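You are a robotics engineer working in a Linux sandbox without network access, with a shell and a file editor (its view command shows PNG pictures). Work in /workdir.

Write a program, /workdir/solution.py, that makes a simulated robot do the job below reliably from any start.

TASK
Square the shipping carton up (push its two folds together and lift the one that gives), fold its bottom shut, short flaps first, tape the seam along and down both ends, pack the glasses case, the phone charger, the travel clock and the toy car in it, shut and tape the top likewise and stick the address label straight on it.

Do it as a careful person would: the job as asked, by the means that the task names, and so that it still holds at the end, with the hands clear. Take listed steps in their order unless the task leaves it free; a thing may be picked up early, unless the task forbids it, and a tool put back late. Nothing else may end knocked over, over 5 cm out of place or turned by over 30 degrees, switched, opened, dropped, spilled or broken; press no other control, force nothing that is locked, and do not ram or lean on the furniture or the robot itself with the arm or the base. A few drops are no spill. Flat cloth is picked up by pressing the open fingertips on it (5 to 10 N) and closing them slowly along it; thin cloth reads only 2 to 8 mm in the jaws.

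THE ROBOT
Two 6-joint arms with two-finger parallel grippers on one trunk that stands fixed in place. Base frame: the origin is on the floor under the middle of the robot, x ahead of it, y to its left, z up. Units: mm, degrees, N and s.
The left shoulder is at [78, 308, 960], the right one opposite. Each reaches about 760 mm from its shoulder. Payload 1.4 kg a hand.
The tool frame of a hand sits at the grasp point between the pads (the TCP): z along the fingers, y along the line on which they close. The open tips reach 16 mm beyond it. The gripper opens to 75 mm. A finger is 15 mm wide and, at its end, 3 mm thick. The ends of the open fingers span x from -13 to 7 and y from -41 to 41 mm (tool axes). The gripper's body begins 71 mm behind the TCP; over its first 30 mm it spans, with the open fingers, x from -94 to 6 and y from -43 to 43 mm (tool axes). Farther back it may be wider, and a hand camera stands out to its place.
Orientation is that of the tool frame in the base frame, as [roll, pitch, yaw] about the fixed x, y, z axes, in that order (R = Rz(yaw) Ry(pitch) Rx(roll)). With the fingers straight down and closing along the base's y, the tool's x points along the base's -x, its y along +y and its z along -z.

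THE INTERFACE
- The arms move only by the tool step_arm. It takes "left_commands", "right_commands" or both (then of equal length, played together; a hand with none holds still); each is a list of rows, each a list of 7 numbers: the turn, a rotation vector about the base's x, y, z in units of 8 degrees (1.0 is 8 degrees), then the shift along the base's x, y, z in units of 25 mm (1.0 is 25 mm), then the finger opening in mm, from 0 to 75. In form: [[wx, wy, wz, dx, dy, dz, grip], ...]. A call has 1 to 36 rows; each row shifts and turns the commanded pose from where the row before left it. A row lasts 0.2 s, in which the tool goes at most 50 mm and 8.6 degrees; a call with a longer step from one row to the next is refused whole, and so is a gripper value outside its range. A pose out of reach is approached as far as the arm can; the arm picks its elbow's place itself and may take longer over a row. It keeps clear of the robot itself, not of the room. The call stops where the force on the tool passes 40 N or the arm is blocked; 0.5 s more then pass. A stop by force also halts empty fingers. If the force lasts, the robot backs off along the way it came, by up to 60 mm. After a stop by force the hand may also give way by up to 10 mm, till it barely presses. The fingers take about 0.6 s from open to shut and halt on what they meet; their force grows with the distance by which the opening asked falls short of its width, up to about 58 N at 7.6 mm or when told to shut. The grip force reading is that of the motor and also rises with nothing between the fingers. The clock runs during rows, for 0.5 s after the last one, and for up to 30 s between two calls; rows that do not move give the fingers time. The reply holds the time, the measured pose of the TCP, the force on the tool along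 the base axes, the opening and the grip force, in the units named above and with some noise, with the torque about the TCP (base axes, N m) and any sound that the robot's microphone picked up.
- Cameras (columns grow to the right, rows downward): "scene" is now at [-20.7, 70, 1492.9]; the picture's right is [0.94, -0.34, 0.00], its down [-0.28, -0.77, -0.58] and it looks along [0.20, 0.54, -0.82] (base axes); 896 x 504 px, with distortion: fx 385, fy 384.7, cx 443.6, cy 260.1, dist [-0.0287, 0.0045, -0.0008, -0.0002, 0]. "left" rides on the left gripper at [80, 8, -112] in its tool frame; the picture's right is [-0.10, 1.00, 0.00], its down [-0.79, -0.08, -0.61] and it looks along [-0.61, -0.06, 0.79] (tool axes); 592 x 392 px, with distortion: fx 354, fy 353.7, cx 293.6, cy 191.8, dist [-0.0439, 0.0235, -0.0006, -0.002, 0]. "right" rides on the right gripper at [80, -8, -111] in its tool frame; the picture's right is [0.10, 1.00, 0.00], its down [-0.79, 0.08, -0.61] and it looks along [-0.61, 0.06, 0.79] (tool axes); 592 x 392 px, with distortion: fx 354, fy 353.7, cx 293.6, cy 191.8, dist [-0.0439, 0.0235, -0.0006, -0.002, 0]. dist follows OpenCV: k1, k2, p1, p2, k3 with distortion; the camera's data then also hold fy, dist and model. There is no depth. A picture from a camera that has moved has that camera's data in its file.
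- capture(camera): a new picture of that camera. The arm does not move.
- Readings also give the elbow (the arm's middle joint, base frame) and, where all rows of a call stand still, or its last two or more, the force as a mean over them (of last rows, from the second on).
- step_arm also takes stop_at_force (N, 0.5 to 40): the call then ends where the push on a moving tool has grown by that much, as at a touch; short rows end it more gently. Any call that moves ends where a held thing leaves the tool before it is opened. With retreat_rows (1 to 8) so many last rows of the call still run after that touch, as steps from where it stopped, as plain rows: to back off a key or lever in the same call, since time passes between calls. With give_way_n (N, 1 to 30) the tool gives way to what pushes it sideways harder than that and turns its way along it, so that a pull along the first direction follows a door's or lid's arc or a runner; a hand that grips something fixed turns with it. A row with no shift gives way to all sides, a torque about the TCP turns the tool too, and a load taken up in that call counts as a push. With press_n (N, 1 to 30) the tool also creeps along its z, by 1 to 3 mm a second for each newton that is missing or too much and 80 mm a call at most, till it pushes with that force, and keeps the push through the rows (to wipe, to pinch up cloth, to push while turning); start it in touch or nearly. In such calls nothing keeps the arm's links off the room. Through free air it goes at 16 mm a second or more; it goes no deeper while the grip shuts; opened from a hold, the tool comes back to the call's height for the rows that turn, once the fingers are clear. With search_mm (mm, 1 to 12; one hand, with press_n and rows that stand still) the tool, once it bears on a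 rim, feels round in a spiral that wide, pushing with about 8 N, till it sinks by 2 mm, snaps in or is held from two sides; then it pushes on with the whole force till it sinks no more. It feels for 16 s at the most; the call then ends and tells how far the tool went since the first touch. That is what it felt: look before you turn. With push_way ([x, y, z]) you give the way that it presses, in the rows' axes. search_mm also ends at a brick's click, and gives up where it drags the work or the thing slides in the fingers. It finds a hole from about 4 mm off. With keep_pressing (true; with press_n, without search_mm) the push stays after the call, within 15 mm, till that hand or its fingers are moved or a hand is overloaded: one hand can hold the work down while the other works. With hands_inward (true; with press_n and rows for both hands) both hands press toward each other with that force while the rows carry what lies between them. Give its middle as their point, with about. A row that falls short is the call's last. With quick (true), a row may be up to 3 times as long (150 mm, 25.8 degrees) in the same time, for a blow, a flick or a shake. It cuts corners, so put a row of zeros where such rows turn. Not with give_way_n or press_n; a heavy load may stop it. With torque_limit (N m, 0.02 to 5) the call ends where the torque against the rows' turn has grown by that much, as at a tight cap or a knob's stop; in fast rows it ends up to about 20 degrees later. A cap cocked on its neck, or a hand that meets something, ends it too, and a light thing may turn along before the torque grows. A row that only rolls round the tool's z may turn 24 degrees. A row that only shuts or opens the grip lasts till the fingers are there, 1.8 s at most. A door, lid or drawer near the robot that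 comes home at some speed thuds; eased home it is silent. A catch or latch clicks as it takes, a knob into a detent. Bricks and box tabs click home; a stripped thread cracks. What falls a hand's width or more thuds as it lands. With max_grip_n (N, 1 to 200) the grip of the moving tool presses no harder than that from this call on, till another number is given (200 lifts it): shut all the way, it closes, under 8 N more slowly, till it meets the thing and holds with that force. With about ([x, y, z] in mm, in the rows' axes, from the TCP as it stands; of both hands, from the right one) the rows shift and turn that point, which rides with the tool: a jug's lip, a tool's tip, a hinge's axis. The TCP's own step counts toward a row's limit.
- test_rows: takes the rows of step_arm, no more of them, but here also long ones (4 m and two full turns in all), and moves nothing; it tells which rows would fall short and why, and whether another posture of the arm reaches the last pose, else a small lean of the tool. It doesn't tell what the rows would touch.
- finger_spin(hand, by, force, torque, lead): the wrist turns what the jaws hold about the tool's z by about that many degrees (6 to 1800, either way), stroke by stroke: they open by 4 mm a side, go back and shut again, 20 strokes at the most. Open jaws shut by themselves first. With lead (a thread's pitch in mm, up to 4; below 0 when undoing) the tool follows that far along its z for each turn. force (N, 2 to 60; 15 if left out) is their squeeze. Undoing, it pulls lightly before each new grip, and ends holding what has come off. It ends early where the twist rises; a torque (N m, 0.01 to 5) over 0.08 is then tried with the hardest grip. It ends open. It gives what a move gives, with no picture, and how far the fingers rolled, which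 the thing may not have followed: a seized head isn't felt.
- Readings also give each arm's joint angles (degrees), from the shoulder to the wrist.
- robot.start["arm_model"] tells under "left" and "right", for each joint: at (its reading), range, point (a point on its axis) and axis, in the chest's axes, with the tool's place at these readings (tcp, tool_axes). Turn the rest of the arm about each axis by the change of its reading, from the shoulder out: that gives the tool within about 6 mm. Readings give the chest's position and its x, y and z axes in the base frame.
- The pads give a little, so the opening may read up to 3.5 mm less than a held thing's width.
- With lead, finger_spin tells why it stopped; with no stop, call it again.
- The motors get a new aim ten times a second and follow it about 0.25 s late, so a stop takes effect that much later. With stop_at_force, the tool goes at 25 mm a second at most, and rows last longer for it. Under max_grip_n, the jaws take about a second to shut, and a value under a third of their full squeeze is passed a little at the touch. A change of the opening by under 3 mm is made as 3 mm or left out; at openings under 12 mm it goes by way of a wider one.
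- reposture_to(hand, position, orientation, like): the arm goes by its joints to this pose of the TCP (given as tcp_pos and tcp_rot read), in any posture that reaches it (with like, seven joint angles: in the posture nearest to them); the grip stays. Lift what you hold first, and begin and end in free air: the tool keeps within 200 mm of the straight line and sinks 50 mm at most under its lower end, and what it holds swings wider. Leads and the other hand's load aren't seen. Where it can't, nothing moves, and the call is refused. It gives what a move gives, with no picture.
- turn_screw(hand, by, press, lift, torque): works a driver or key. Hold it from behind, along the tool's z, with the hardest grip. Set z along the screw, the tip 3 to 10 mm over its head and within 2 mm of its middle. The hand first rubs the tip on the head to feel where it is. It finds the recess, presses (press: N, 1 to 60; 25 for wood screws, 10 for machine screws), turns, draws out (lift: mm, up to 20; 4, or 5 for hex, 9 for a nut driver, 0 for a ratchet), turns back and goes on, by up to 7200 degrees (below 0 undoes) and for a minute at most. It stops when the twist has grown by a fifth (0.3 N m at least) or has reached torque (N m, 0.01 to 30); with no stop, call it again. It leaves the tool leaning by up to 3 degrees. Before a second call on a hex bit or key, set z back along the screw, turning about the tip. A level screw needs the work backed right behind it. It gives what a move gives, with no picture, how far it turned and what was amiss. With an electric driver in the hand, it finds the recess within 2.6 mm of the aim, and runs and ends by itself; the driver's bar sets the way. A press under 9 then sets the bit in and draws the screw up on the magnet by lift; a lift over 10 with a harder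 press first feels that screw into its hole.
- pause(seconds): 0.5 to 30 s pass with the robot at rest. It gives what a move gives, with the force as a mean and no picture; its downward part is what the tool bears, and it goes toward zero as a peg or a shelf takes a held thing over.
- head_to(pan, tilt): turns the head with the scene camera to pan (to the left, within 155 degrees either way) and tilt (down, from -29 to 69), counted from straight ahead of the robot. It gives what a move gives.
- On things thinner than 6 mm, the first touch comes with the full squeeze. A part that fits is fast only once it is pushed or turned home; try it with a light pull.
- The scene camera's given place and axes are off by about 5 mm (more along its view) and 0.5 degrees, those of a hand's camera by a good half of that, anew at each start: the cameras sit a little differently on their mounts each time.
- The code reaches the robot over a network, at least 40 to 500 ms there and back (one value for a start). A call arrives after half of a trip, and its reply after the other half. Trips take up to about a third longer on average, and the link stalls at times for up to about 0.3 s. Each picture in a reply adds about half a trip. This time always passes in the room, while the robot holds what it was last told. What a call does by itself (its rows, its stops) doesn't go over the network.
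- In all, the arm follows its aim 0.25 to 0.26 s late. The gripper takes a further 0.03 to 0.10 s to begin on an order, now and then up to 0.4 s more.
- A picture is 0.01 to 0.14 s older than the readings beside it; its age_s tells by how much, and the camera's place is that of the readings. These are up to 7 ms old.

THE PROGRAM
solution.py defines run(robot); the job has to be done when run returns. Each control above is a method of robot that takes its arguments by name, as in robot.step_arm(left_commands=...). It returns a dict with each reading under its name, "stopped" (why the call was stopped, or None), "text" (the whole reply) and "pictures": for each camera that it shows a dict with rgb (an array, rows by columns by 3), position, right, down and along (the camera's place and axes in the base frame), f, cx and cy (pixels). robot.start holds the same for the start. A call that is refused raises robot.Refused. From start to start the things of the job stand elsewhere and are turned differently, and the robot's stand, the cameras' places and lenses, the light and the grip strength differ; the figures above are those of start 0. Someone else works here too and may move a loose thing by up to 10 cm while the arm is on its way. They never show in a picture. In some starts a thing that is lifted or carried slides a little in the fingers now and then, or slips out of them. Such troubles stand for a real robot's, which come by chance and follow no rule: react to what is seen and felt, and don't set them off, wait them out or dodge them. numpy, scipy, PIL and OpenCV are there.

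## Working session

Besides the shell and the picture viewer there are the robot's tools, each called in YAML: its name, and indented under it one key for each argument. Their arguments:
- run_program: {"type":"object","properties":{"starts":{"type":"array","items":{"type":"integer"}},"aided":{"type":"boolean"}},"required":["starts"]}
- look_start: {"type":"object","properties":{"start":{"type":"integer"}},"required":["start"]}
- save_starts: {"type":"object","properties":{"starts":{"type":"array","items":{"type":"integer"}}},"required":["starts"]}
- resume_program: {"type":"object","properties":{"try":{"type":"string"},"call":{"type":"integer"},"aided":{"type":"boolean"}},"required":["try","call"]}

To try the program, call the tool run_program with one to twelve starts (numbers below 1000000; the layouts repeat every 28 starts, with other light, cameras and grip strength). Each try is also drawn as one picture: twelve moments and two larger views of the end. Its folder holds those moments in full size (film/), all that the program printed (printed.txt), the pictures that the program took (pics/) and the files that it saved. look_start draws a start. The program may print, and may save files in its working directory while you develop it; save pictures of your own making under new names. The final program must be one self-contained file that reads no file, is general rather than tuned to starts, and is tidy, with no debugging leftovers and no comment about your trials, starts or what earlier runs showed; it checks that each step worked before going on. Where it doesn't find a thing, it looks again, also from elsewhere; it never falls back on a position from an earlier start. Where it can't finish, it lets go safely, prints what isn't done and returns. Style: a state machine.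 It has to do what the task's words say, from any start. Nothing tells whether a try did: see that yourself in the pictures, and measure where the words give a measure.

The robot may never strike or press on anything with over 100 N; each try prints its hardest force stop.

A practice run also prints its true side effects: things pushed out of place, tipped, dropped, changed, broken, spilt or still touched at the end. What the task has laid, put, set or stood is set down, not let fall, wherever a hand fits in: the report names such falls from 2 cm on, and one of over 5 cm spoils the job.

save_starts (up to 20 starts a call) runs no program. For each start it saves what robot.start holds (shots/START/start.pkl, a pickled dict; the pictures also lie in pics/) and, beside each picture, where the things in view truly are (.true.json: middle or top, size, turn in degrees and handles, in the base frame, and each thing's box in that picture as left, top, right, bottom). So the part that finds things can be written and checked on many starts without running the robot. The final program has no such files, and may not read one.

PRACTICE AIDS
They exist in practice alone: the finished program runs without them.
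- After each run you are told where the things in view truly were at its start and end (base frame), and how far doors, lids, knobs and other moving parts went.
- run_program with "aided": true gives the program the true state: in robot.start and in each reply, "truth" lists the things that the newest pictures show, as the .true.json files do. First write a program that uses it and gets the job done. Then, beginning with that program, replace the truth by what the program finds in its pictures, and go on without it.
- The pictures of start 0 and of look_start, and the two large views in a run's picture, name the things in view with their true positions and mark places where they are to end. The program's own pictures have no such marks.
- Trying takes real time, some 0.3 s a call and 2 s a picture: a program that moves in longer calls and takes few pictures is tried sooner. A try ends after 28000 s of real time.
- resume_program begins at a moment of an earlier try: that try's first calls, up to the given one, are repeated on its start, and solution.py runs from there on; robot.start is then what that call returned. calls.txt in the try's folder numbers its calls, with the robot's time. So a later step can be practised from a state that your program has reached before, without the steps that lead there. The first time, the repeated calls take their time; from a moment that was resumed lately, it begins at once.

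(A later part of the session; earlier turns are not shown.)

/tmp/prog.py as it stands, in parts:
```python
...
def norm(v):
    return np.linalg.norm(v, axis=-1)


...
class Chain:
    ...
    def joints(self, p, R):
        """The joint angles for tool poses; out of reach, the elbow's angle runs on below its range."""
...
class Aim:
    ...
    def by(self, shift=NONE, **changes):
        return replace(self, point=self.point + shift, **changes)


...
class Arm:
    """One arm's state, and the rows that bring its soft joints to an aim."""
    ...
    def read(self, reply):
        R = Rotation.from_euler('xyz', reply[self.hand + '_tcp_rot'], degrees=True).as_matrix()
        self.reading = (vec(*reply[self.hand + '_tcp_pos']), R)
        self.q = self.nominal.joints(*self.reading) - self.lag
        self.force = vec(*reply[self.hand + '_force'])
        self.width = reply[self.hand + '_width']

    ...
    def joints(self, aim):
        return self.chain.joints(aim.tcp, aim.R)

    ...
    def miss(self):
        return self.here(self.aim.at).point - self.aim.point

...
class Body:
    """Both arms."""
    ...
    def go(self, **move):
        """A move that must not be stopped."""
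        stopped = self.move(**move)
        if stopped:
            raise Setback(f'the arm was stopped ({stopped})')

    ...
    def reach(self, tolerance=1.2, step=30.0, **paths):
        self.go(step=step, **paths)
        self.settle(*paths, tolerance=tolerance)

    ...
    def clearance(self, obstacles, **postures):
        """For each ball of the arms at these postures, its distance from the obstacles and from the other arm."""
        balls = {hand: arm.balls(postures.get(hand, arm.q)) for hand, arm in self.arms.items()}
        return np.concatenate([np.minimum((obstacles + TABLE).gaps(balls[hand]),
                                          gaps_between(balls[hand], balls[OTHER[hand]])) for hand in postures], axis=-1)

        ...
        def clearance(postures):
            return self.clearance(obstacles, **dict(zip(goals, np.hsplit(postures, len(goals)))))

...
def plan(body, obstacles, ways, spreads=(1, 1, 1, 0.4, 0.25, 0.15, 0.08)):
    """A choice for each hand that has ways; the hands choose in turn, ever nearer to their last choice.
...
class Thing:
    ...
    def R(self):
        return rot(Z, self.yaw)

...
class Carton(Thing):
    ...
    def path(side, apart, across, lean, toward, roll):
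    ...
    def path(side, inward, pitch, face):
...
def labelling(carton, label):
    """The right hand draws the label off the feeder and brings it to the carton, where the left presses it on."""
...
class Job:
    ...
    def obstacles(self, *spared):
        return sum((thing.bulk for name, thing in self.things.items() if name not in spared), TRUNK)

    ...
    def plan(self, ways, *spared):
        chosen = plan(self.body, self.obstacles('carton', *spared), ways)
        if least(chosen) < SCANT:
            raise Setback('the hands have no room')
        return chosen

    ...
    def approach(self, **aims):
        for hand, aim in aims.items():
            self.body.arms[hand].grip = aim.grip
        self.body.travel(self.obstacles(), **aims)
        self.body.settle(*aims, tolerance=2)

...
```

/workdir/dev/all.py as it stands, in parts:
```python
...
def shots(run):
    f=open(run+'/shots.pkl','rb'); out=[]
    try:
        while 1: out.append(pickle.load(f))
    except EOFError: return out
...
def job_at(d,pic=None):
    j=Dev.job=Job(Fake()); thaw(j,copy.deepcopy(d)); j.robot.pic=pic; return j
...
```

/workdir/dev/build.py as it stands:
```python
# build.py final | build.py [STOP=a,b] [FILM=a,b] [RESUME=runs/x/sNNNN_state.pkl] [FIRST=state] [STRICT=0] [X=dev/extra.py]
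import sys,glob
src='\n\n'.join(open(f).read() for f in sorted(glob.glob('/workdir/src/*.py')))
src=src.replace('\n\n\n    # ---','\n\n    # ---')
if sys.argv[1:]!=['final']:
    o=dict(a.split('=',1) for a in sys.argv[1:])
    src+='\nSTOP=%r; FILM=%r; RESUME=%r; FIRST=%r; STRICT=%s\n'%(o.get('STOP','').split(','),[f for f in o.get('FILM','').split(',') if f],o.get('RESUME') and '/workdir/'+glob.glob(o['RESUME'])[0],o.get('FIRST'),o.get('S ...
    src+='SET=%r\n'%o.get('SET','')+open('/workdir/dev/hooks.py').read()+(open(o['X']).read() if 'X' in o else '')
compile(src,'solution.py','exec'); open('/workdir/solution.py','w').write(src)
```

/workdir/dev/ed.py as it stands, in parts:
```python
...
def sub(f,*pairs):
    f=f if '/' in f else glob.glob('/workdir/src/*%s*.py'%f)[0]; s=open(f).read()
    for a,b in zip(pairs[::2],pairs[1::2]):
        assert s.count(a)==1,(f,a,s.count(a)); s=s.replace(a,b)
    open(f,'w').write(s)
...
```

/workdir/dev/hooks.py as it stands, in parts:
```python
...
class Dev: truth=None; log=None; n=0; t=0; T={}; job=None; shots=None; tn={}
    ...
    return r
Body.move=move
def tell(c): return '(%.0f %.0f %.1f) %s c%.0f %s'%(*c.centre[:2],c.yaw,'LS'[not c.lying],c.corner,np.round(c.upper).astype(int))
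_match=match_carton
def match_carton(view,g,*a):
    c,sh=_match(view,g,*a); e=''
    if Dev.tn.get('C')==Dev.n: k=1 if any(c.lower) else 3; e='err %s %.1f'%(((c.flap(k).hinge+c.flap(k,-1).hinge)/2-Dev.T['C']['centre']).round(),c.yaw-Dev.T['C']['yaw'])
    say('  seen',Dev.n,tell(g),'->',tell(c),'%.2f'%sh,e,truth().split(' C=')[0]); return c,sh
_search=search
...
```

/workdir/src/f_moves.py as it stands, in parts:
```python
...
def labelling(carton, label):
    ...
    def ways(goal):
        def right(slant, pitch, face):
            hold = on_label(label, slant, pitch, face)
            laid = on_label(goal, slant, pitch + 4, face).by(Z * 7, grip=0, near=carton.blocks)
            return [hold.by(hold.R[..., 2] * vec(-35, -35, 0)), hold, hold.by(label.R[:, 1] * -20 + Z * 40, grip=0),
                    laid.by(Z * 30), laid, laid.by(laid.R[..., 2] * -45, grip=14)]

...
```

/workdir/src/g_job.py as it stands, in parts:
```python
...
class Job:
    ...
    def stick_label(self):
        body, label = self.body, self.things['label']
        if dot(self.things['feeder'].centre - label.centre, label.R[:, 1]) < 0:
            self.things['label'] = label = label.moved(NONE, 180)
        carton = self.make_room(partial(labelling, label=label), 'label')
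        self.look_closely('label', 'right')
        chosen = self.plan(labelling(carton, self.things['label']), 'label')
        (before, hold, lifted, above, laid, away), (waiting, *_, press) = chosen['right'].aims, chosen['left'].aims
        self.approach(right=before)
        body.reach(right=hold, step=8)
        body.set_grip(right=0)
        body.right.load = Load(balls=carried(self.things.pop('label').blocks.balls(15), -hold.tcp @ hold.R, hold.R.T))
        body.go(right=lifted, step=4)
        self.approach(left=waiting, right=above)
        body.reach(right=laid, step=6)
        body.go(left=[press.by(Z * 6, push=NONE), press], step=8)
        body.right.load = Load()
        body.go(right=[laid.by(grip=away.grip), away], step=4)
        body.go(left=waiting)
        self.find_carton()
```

View /tmp/m.png

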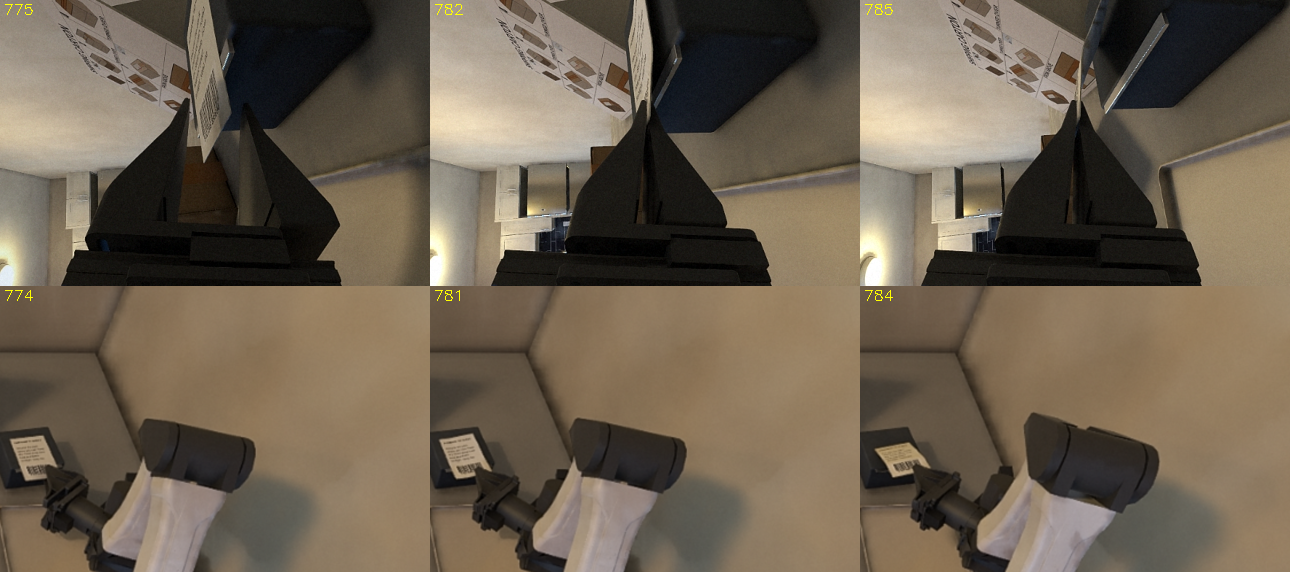

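```bash
cd /workdir && cat > /tmp/a.py <<'E'
exec(open('/workdir/dev/all.py').read())
S={e[0]:e for e in shots('runs/072_start27')}; j0=job_at(S[774][3]); j=job_at(S[785][3])
ch=j0.plan(labelling(j0.things['carton'],j0.things['label']),'label'); A=ch['right'].aims; r=j.body.right
for q in [r.q]+[r.joints(a) for a in A]:
    c=j.body.clearance(j.obstacles(),right=q); print(q,c.min(),c.argmin(),len(c))
t=time.time()
try: j.approach(right=A[3])
except Exception as e: print(e,time.time()-t)
E
python3 /tmp/a.py
```

```text
  plan r 14/12 [31 12  0] l 25/24 [ 15 -38 204]
[ -37.7   35.5  153.   -75.4   28.6 -109.2] 23.08898162841797 32 91
[ -42.2   47.8  149.7  -80.5   25.1 -113.1] 0.0 49 91
[ -35.7   49.3  146.2  -83.5   30.9 -107.5] 0.0 49 91
[ -37.8   36.1  153.   -75.6   29.1 -109.1] 22.018386840820312 32 91
[ 62.3  56.4  69.5  61.9 160.9  11.2] 27.563739776611328 4 91
[ 62.4  59.7  70.4  57.9 160.9  11.4] -2.409517765045166 4 91
[ 67.7  65.   58.1  80.6 159.3  27.9] 10.645971298217773 49 91
'Fake' object has no attribute 'step_arm' 0.20651555061340332
```

```bash
cd /workdir && python3 - <<'E'
import sys; sys.path.insert(0,'dev')
from ed import *
sub('g_job',"""        self.approach(left=waiting, right=above)
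        body.reach(right=laid, step=6)
""","""        self.approach(right=above)
        body.go(right=[above, above.by(Z * -25), laid], step=6)
        self.approach(left=waiting)
""")
sub('f_moves',"label.R[:, 1] * -20 + Z * 40","label.R[:, 1] * -15 + Z * 100","laid.by(Z * 30), laid,","laid.by(Z * 60), laid,")
sub('dev/hooks.py',"Body.move=move\n","""Body.move=move
_corr=Arm.correct; _settle=Body.settle
def corr(a): Dev.sl.append('%s%.1f'%(a.hand[0],norm(a.miss()))); _corr(a)
def settle(b,*h,**k):
    Dev.sl=[]; _settle(b,*h,**k); print(Dev.n,Dev.state,*Dev.sl,'=',*['%.1f'%norm(b.arms[x].miss()) for x in h],file=open('settle.txt','a'))
Arm.correct=corr; Body.settle=settle; Dev.state=''
""")
E
python3 dev/build.py RESUME='runs/072_start27/s0768*' FILM=stick_label,right
```

```text
(no output)
```

resume_program:
  try: "072_start27"
  call: 768
  aided: true

```text
start 27: the program ran to its end; ended at 1534 s after 46 calls; force stops 0; side effects: none; picture: runs/073_start27/film.png
truly, at the start (base frame, mm): shipping carton middle [448.0, 25.0, 742.0], turned -88.0 degrees; glasses case middle [306.0, -433.0, 762.0], turned 170.0 degrees; shipping carton inside top [404.0, 24.0, 818.0], turned -88.0 degrees; phone charger middle [401.0, -361.0, 758.0], turned 164.0 degrees; travel clock middle [328.0, -342.0, 772.0], turned 173.0 degrees; toy car middle [252.0, -325.0, 763.0], turned 171.0 degrees; address label middle [514.0, -417.0, 815.0], turned -96.0 degrees; lost property tray middle [316.0, -388.0, 747.0], turned 168.0 degrees; shipping carton left bottom flap middle [362.0, 58.0, 748.0], turned to 0.0 degrees (shut 90.0, open 0.0); shipping carton front bottom flap middle [359.0, 22.0, 742.0], turned to 0.0 degrees (shut 90.0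, open 0.0); shipping carton back bottom flap middle [364.0, -127.0, 751.0], turned to 0.0 degrees (shut 90.0, open 0.0); shipping carton right bottom flap middle [369.0, -162.0, 744.0], turned to -0.0 degrees (shut 90.0, open 0.0); shipping carton left wall middle [447.0, 60.0, 748.0], turned to 2.0 degrees (shut 90.0, open 0.0); shipping carton right wall middle [453.0, -160.0, 744.0], turned to 2.0 degrees (shut 90.0, open 0.0); label feeder middle [540.0, -420.0, 777.0], turned -96.0 degrees; shipping carton back wall middle [452.0, -125.0, 751.0], turned to 178.0 degrees (shut 90.0, open 0.0)
truly, at the end (base frame, mm): shipping carton middle [545.0, -28.0, 792.0], turned -61.0 degrees; address label middle [433.0, -37.0, 845.0], turned -150.0 degrees; shipping carton back top flap middle [444.0, -84.0, 843.0], turned to 90.3 degrees (shut 90.0, open 0.0); shipping carton left top flap middle [443.0, 0.0, 839.0], turned to 90.0 degrees (shut 90.0, open 0.0); shipping carton front top flap middle [512.0, -46.0, 843.0], turned to 90.2 degrees (shut 90.0, open 0.0); shipping carton left wall middle [424.0, 33.0, 792.0], turned to 89.5 degrees (shut 90.0, open 0.0); shipping carton right top flap middle [513.0, -130.0, 839.0], turned to 90.0 degrees (shut 90.0, open 0.0); shipping carton back wall middle [411.0, -102.0, 792.0], turned to 90.5 degrees (shut 90.0, open 0.0); shipping carton back bottom flap middle [444.0, -84.0, 742.0], turned to 90.0 degrees (shut 90.0, open 0.0); red tape gun middle [544.0, 262.0, 769.0], turned -29.0 degrees; carton leaflet middle [785.0, -144.0, 873.0], turned -114.0 degrees; lost property tray middle [316.0, -388.0, 747.0], turned 168.0 degrees; label feeder middle [540.0, -420.0, 777.0], turned -96.0 degrees
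truly, parts that move: shipping carton left bottom flap turns from 90 (shut) to 0 (open) degrees: 0 at the start, 0 to 89.7 on the way, 89.7 at the end; shipping carton front bottom flap turns from 90 (shut) to 0 (open) degrees: 0 at the start, 0 to 90 on the way, 90 at the end; shipping carton back bottom flap turns from 90 (shut) to 0 (open) degrees: 0 at the start, 0 to 90 on the way, 90 at the end; shipping carton right bottom flap turns from 90 (shut) to 0 (open) degrees: -0 at the start, -0 to -0 on the way, -0 at the end; shipping carton left wall turns from 90 (shut) to 0 (open) degrees: 2 at the start, 2 to 89.5 on the way, 89.5 at the end; shipping carton right wall turns from 90 (shut) to 0 (open) degrees: 2 at the start, 2 to 89.5 on the way, 89.5 at the end; shipping carton back wall turns from 90 (shut) to 0 (open) degrees: 178 at the start, 90.5 to 178 on the way, 90.5 at the end; shipping carton right top flap turns from 90 (shut) to 0 (open) degrees: 86.9 at the start, 86.9 to 90 on the way, 90 at the end
failed in stick_label the arm has no free way
```

```bash
cd /workdir && dev/L 27 150 | sed 's/ rw=89//'
```

```text
== stick_label 768 t 0 cpu 0.6
  plan r 25/24 [  3   3 263 227]
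  found 771 label 0.84 [ 3.3 -1.2] -0
  plan r 14/12 [31 12  0] l 25/24 [ 16 -38 217]
774 stic r 1,-1,2 p0 w30  label=514,-417,815/-96/0
778 set_ r 0,0,7 p0 w0  label=515,-417,821/-96/6
781 stic r 0,1,2 p0 w0  label=496,-417,895/-96/27
787 stic r 0,-1,0 p0 w0  label=429,-36,891/-148/31
790 stic r 1,0,7 p0 w0  label=430,-35,874/-148/31
793 stic r 0,1,8 p0 w0  label=435,-38,857/-148/12
800 stic l 0,0,0 p0 w0  C=545,-28,792/-61/90
803 stic l -1,1,0 p8 w0  label=434,-38,856/-149/14
806 stic r 0,-1,5 p0 w14  label=433,-37,851/-150/6
809 stic r 2,2,8 p0 w14  C=545,-28,792/-61/90 label=433,-37,847/-150/6
812 stic l 0,1,-4 p0 w0  C=545,-28,792/-61/90 label=433,-37,845/-150/0
SETBACK the arm has no free way
```

```bash
cd /workdir && wc -l src/*.py dev/*.py
```

```text
   181 src/a_maths.py
   368 src/b_arms.py
    84 src/c_plan.py
   264 src/d_sight.py
   233 src/e_things.py
   331 src/f_moves.py
   313 src/g_job.py
     5 src/z_run.py
    55 dev/all.py
     9 dev/build.py
    21 dev/cam.py
    12 dev/crop.py
    26 dev/e18.py
    34 dev/e22.py
    19 dev/e23.py
    15 dev/e31.py
    15 dev/e33.py
    17 dev/e36.py
    26 dev/e39.py
    20 dev/e40.py
    18 dev/e42.py
    27 dev/e48.py
    29 dev/ed.py
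    12 dev/film.py
    23 dev/gunlib.py
    88 dev/hooks.py
    21 dev/k1.py
    32 dev/k10.py
    19 dev/k2.py
    12 dev/k3.py
    14 dev/k4.py
    17 dev/k5.py
    37 dev/k6.py
    29 dev/k7.py
    30 dev/k8.py
    30 dev/k9.py
   116 dev/kin.py
    27 dev/mock.py
    12 dev/mock_eyes.py
    14 dev/mont.py
   169 dev/motion.py
     5 dev/p1.py
     9 dev/p2.py
    12 dev/p3.py
     5 dev/p4.py
    12 dev/p5.py
     8 dev/pics.py
    14 dev/plane.py
    42 dev/shape.py
    58 dev/surv.py
    38 dev/surv2.py
    46 dev/surv3.py
    14 dev/surv4.py
    13 dev/t1.py
    12 dev/t2.py
    10 dev/t3.py
    11 dev/v1.py
    14 dev/v2.py
    16 dev/vk.py
    16 dev/x1.py
     7 dev/x_data.py
   122 dev/xlib.py
    48 dev/ylib.py
  3356 total
```

```bash
cd /workdir && cat src/g_job.py src/z_run.py
```

```text
# ---------------------------------------------------------------- the job

class Job:
    """The state machine. Each state looks, acts, checks what came of it and returns the next state."""

    def __init__(self, robot):
        self.robot = robot
        self.body = Body(robot)
        self.eyes = Eyes(robot, self.body)
        self.things = {}
        self.strips = 0
        self.packed = []

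    def obstacles(self, *spared):
        return sum((thing.bulk for name, thing in self.things.items() if name not in spared), TRUNK)

    def room(self, ways, *spared):
        return least(plan(self.body, self.obstacles('carton', *spared), ways))

    def plan(self, ways, *spared):
        chosen = plan(self.body, self.obstacles('carton', *spared), ways)
        if least(chosen) < SCANT:
            raise Setback('the hands have no room')
        return chosen

    def gap_round(self, carton):
        """How far the carton keeps from other things, and its walls from hanging over the table's edge."""
        table, balls = self.things['table'], carton.blocks.balls(40)
        on_top = ((balls[:, :3] - table.centre) @ table.R[:, 1]).min() + SHAPES['table'].half[0, 1] + 45
        return min(self.obstacles('carton').gaps(balls).min(), on_top + FLAP * carton.lying)

    def best_spot(self, carton, ways_at, *spared):
        """Where the carton leaves the hands most room for a step; it stays where it is if that will do."""
        obstacles, rng = self.obstacles('carton', *spared), np.random.default_rng(0)

        def merit(spot, to_beat):
            room = min(self.gap_round(spot), AMPLE)
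            effort = norm(spot.centre - carton.centre) / 60 + abs(spot.yaw - carton.yaw) / 25 + 4 * (spot is not carton)
            if room > 0 and room - effort > to_beat:
                return min(room, least(plan(self.body, obstacles, ways_at(spot), (1, 0.3)), 'merit')) - effort
            return -1e3

        best = (merit(carton, -1e3), carton)
        for spread in [None] * 400 + list(np.geomspace(40, 6, 40)):
            if spread:
                spot = best[1].moved(vec(*rng.normal(0, spread, 2), 0), rng.normal(0, spread / 3))
            else:
                spot = replace(carton, centre=on_table(rng.uniform((340, -200), (600, 280))), yaw=rng.uniform(-140, 0))
            best = max(best, (merit(spot, best[0]), spot), key=lambda pair: pair[0])
        return best[1]

    def approach(self, **aims):
        for hand, aim in aims.items():
            self.body.arms[hand].grip = aim.grip
        self.body.travel(self.obstacles(), **aims)
        self.body.settle(*aims, tolerance=2)

    def begin(self, ways):
        """Plan a step and bring the hands to its beginning; tell the rest of their paths."""
        paths = {hand: choice.aims for hand, choice in self.plan(ways).items()}
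        self.approach(**{hand: path[0] for hand, path in paths.items()})
        return {hand: path[1:] for hand, path in paths.items()}

    def perform(self, ways):
        self.body.go(step=8, turn=4, **self.begin(ways))

    def find_carton(self, expected=None):
        """Look at the carton: first where it should be, then ever more widely and in other attitudes."""
        before = self.things['carton']
        self.things['carton'] = expected = expected or before
        self.park()
        view = self.eyes.view()
        for guesses, radius, turn in (([expected], 36, 12), ([expected, before], 100, 42), ([expected, before], 200, 90)):
            carton, share = max((match_carton(view, guess, radius, turn) for guess in guesses), key=lambda fit: fit[1])
            if share > 0.62:
                self.things['carton'] = carton
                return carton
        raise Setback('the carton is not to be seen')

    def look_closely(self, name, hand):
        """Look at a thing from just above it; if it is not there, look for it from farther off."""
        for _ in range(3):
            thing = self.things[name]
            self.begin(peering(hand, thing.blocks.centre[0], self.things['carton']))
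            view = self.eyes.view(hand)
            score, thing = search(view, thing, CUES[name](view), [thing.centre], 21, thing.yaw + np.arange(-30, 31, 6), 3)
            if score > 0.45:
                self.things[name] = thing
                return view
            self.park()
            view = self.eyes.view()
            self.things[name] = search(view, thing, CUES[name](view), [thing.centre], 130, range(0, 360, 8), 4)[1]
        raise Setback(f'the {name} is not to be seen')

    def shift_carton(self, goal):
        """Take the carton to a goal, or as far toward it as one hold allows."""
        carton, rng = self.things['carton'], np.random.default_rng(0)
        turn = np.clip(goal.yaw - carton.yaw, -100, 100)
        for share in np.linspace(1, 0.25, 16):
            aside = vec(*rng.normal(0, 60 * (1 - share), 2), 0)
            stop = replace(carton, corner=goal.corner).moved((goal.centre - carton.centre) * share + aside, turn * share)
            gaps = [self.gap_round(carton.on_way(stop, part, 0)) for part in np.linspace(0, 1, 9)]
            ways = means_of_moving(carton, stop)
            if min(gaps) >= min(gaps[0] - 2, SCANT) and ways and self.room(ways) >= SCANT:
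                self.perform(ways)
                return self.find_carton(stop)
        return carton

    def make_room(self, ways_at, *spared):
        """Shift the carton, if need be, to where the hands have room for a step; tell where it is then."""
        goal = None
        for enough in (11, 10, 10, 9, 8, 7, SCANT):
            carton = self.things['carton']
            if self.room(ways_at(carton), *spared) >= enough:
                break
            goal = goal or self.best_spot(carton, ways_at, *spared)
            if goal is carton or self.shift_carton(goal) is carton:
                break
        return self.things['carton']

    def park(self, *hands, posture=PARKED):
        self.body.travel(self.obstacles(), **{hand: self.body.arms[hand].posture(posture) for hand in hands or HANDS})

    def viewpoints(self, hand, target, distances, tilt):
        """Free postures in which a hand's camera looks at a point."""
        arm, rng, postures = self.body.arms[hand], np.random.default_rng(0), []
        for _ in range(500):
            R = rot(heading(rng.uniform(0, 360)), rng.uniform(0, tilt)) @ axes(-Z, heading(rng.uniform(0, 360)))
            R = R @ axes(CLEAR_SIGHT, X).T
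            postures.append(arm.joints(Aim(target, R, CAMERA_AT + CLEAR_SIGHT * rng.uniform(*distances))))
        postures = np.array(postures)
        free = self.body.clearance(self.obstacles(), **{hand: postures}).min(axis=1) > 40
        return postures[free & (joint_room(postures) > 8)]

    def look_round(self):
        self.robot.head_to(pan=self.robot.start['head pan, tilt'][0], tilt=52)
        self.park()
        view = self.eyes.view()
        self.things = {name: thing for name, (score, thing) in survey(view).items()}
        return self.calibrate

    def calibrate(self):
        carton, shots = self.things['carton'], [('scene', self.eyes.raw('scene'))]
        for hand in HANDS:
            postures, chosen = self.viewpoints(hand, carton.centre, (250, 370), 45), []
            for _ in range(10):
                unlike = [norm((postures - q) * (1, 1, 1, 1, 1.5, 0.6)) for q in chosen or [postures.mean(axis=0)]]
                chosen.append(postures[np.min(unlike, axis=0).argmax()])
            for q in sorted(chosen, key=lambda q: q[5]):
                self.body.travel(self.obstacles(), **{hand: self.body.arms[hand].posture(q)})
                shots.append((hand, self.eyes.raw(hand)))
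            self.park(hand)
        self.things['carton'], shares = self.eyes.calibrate(shots, carton)
        view = self.eyes.view()
        for name in self.things.keys() - {'carton'}:
            thing = self.things[name]
            self.things[name] = search(view, thing, CUES[name](view), [thing.centre], 30, thing.yaw + vec(-2, 0, 2), 3)[1]
        return self.square_up

    def square_up(self):
        carton, body = self.make_room(squaring), self.body
        chosen = self.plan(squaring(carton))
        (lean, aside), stance = chosen['left'].numbers, chosen['right'].numbers
        u, v, _ = carton.R.T

        def hold_down(lean, depth):
            before = pin(carton, lean, -14, aside)
            body.reach(left=before.by(Z * 12))
            level = body.feel(-Z, left=before.by(-Z * BOARD))['left'] + Z * 3.3
            body.reach(left=before.by(level), tolerance=0.9)
            body.reach(left=pin(carton, lean, depth, aside).by(level), step=5, tolerance=0.9)
            body.go(left=body.left.aim.by(-Z * 3, push=v * 2 - Z * 13))

        def swing(corners, force):
            body.go(step=7, right=[on_fold(carton, corner, *stance).by(level, push=force * (Z * cos(corner) / 4 - u))
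                                   for corner in corners])

        beside = on_fold(carton, 0, *stance).by(u * 18)
        self.approach(left=pin(carton, 28, -20, aside).by(Z * 35), right=beside.by(Z * 35))
        level = body.feel(-Z, right=beside.by(-Z * 2))['right'] + Z
        body.reach(right=beside.by(level))
        if carton.corner < 5:
            hold_down(28, 5)
            swing((0, 5, 15, 22), 4)
            swing((12, 5, 0), 1)
            body.go(right=beside.by(level))
            body.go(left=body.left.aim.by(Z * 5 - v * 5, push=NONE))
        hold_down(lean, lean / 4 + 2)
        swing((0, 5, 15, 30), 4)
        swing(range(45, 91, 15), 2.5)
        swing(range(105, 151, 15), 2.5)
        body.go(right=[on_fold(carton, corner, *stance).by(u * (150 - corner) * 0.4) for corner in range(150, 70, -15)], step=6)
        body.go(left=[body.left.aim.by(Z * 8, push=NONE), pin(carton, 28, -30, aside).by(Z * 25)], step=8)
        self.find_carton(replace(carton, corner=85).moved(-u * WIDTH / 2 * cos(carton.corner)))
        return self.tip_over

    def tip_over(self):
        carton = self.make_room(lambda spot: tipping(spot) if spot.lying else (tipping(spot), tipping(spot.tipped())))
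        self.perform(tipping(carton))
        carton = self.find_carton(replace(carton, corner=90).tipped())
        return self.tip_over if carton.lying else self.pack if any(carton.lower) else self.fold_short_flaps

    def fold_short_flaps(self):
        carton = self.things['carton']
        if abs(carton.corner - 90) > 3:
            self.shift_carton(self.best_spot(replace(carton, corner=90), folding_short))
            return self.fold_short_flaps
        carton = self.make_room(folding_short)
        self.body.insist(**self.begin(folding_short(carton)))
        self.find_carton(with_flaps(replace(carton, corner=90), short=84))
        return self.fold_long_flaps

    def fold_long_flaps(self):
        carton = self.make_room(lambda spot: (taping(spot), folding_long(spot)))
        self.body.insist(**self.begin(folding_long(carton)))
        self.find_carton(with_flaps(carton, long=46))
        return self.take_gun

    def take_gun(self):
        self.make_room(taping)
        body, gun = self.body, self.things['gun']
        above, grasp = self.plan(fetching(gun), 'gun')['left'].aims
        self.approach(left=above)
        body.reach(left=grasp, step=12)
        body.set_grip(left=0)
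        if not 15 < body.left.width < 30:
            raise Setback('the hand has missed the tape gun')
        self.rest = self.things.pop('gun')
        body.left.load = GUN
        body.go(left=above.by(grip=0), step=8)
        return self.tape

    def tape(self):
        body = self.body
        paths = self.begin(taping(self.things['carton']))
        body.go(right=paths['right'][:4], step=6)
        body.reach(left=paths['left'][4], step=8)
        body.go(left=paths['left'][5:], right=paths['right'][5:], step=6, turn=3)
        return self.return_gun

    def return_gun(self):
        body = self.body
        self.park('right')
        above, grasp = self.plan(fetching(self.rest))['left'].aims
        self.approach(left=above.by(grip=0))
        body.go(left=grasp.by(grip=0), step=6)
        body.left.load = Load()
        self.things['gun'] = self.rest
        body.go(left=[grasp.by(grip=0)] * 3 + [grasp, above], step=10)
        self.find_carton(with_flaps(self.things['carton'], short=90, long=90))
        self.strips += 1
        return self.turn_round if self.strips % 2 else self.tip_over if self.strips == 2 else self.stick_label

    def turn_round(self):
        self.things['carton'] = self.things['carton'].end_for_end()
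        return self.take_gun

    def pack(self):
        body, waiting = self.body, [name for name in GOODS if name not in self.packed]
        name = waiting[0]

        def ways_at(spot, k=0):
            others = sum((self.things[other].bulk for other in waiting[k + 1:]), self.things['tray'].bulk)
            return packing(spot, self.things[waiting[k]], others, self.packed + waiting[:k])

        def check_hold():
            if abs(body.right.width - GOODS[name].width) > 9:
                raise Setback(f'the {name} is not in the hand')

        carton = self.make_room(lambda spot: tuple(ways_at(spot, k) for k in range(len(waiting))), 'tray', *waiting)
        view = self.look_closely(name, 'right')
        if name == 'charger':
            self.things[name] = max((self.things[name].moved(NONE, turn) for turn in (0, 180)), key=partial(prong_lines, view))
        hover, pick, place, within, above = self.plan(ways_at(carton), 'tray', *waiting)['right'].aims
        self.approach(right=hover)
        body.reach(right=pick, step=12)
        body.set_grip(GENTLE, right=0)
        check_hold()
        body.right.load = Load(0.7, pick.at, carried(self.things.pop(name).bulk.balls(15), -pick.tcp @ pick.R, pick.R.T))
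        body.go(right=pick.by(Z * 25, grip=0), step=10)
        self.approach(right=above.by(grip=0))
        body.go(right=[within.by(grip=0), place.by(grip=0)], step=10, rest=2)
        check_hold()
        if body.right.miss()[2] > 15:
            raise Setback('the hand does not get down into the carton')
        body.right.load = Load()
        self.packed.append(name)
        body.set_grip(right=body.right.width + 11)
        body.go(right=[within.by(grip=None), above.by(grip=None)], step=14)
        self.find_carton()
        return self.pack if waiting[1:] else self.fold_short_flaps

    def stick_label(self):
        body, label = self.body, self.things['label']
        if dot(self.things['feeder'].centre - label.centre, label.R[:, 1]) < 0:
            self.things['label'] = label = label.moved(NONE, 180)
        carton = self.make_room(partial(labelling, label=label), 'label')
        self.look_closely('label', 'right')
        chosen = self.plan(labelling(carton, self.things['label']), 'label')
        (before, hold, lifted, above, laid, away), (waiting, *_, press) = chosen['right'].aims, chosen['left'].aims
        self.approach(right=before)
        body.reach(right=hold, step=8)
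        body.set_grip(right=0)
        body.right.load = Load(balls=carried(self.things.pop('label').blocks.balls(15), -hold.tcp @ hold.R, hold.R.T))
        body.go(right=lifted, step=4)
        self.approach(right=above)
        body.go(right=[above, above.by(Z * -25), laid], step=6)
        self.approach(left=waiting)
        body.go(left=[press.by(Z * 6, push=NONE), press], step=8)
        body.right.load = Load()
        body.go(right=[laid.by(grip=away.grip), away], step=4)
        body.go(left=waiting)
        self.find_carton()
def run(robot):
    job = Job(robot)
    state = job.look_round
    while state:
        state = state()
```

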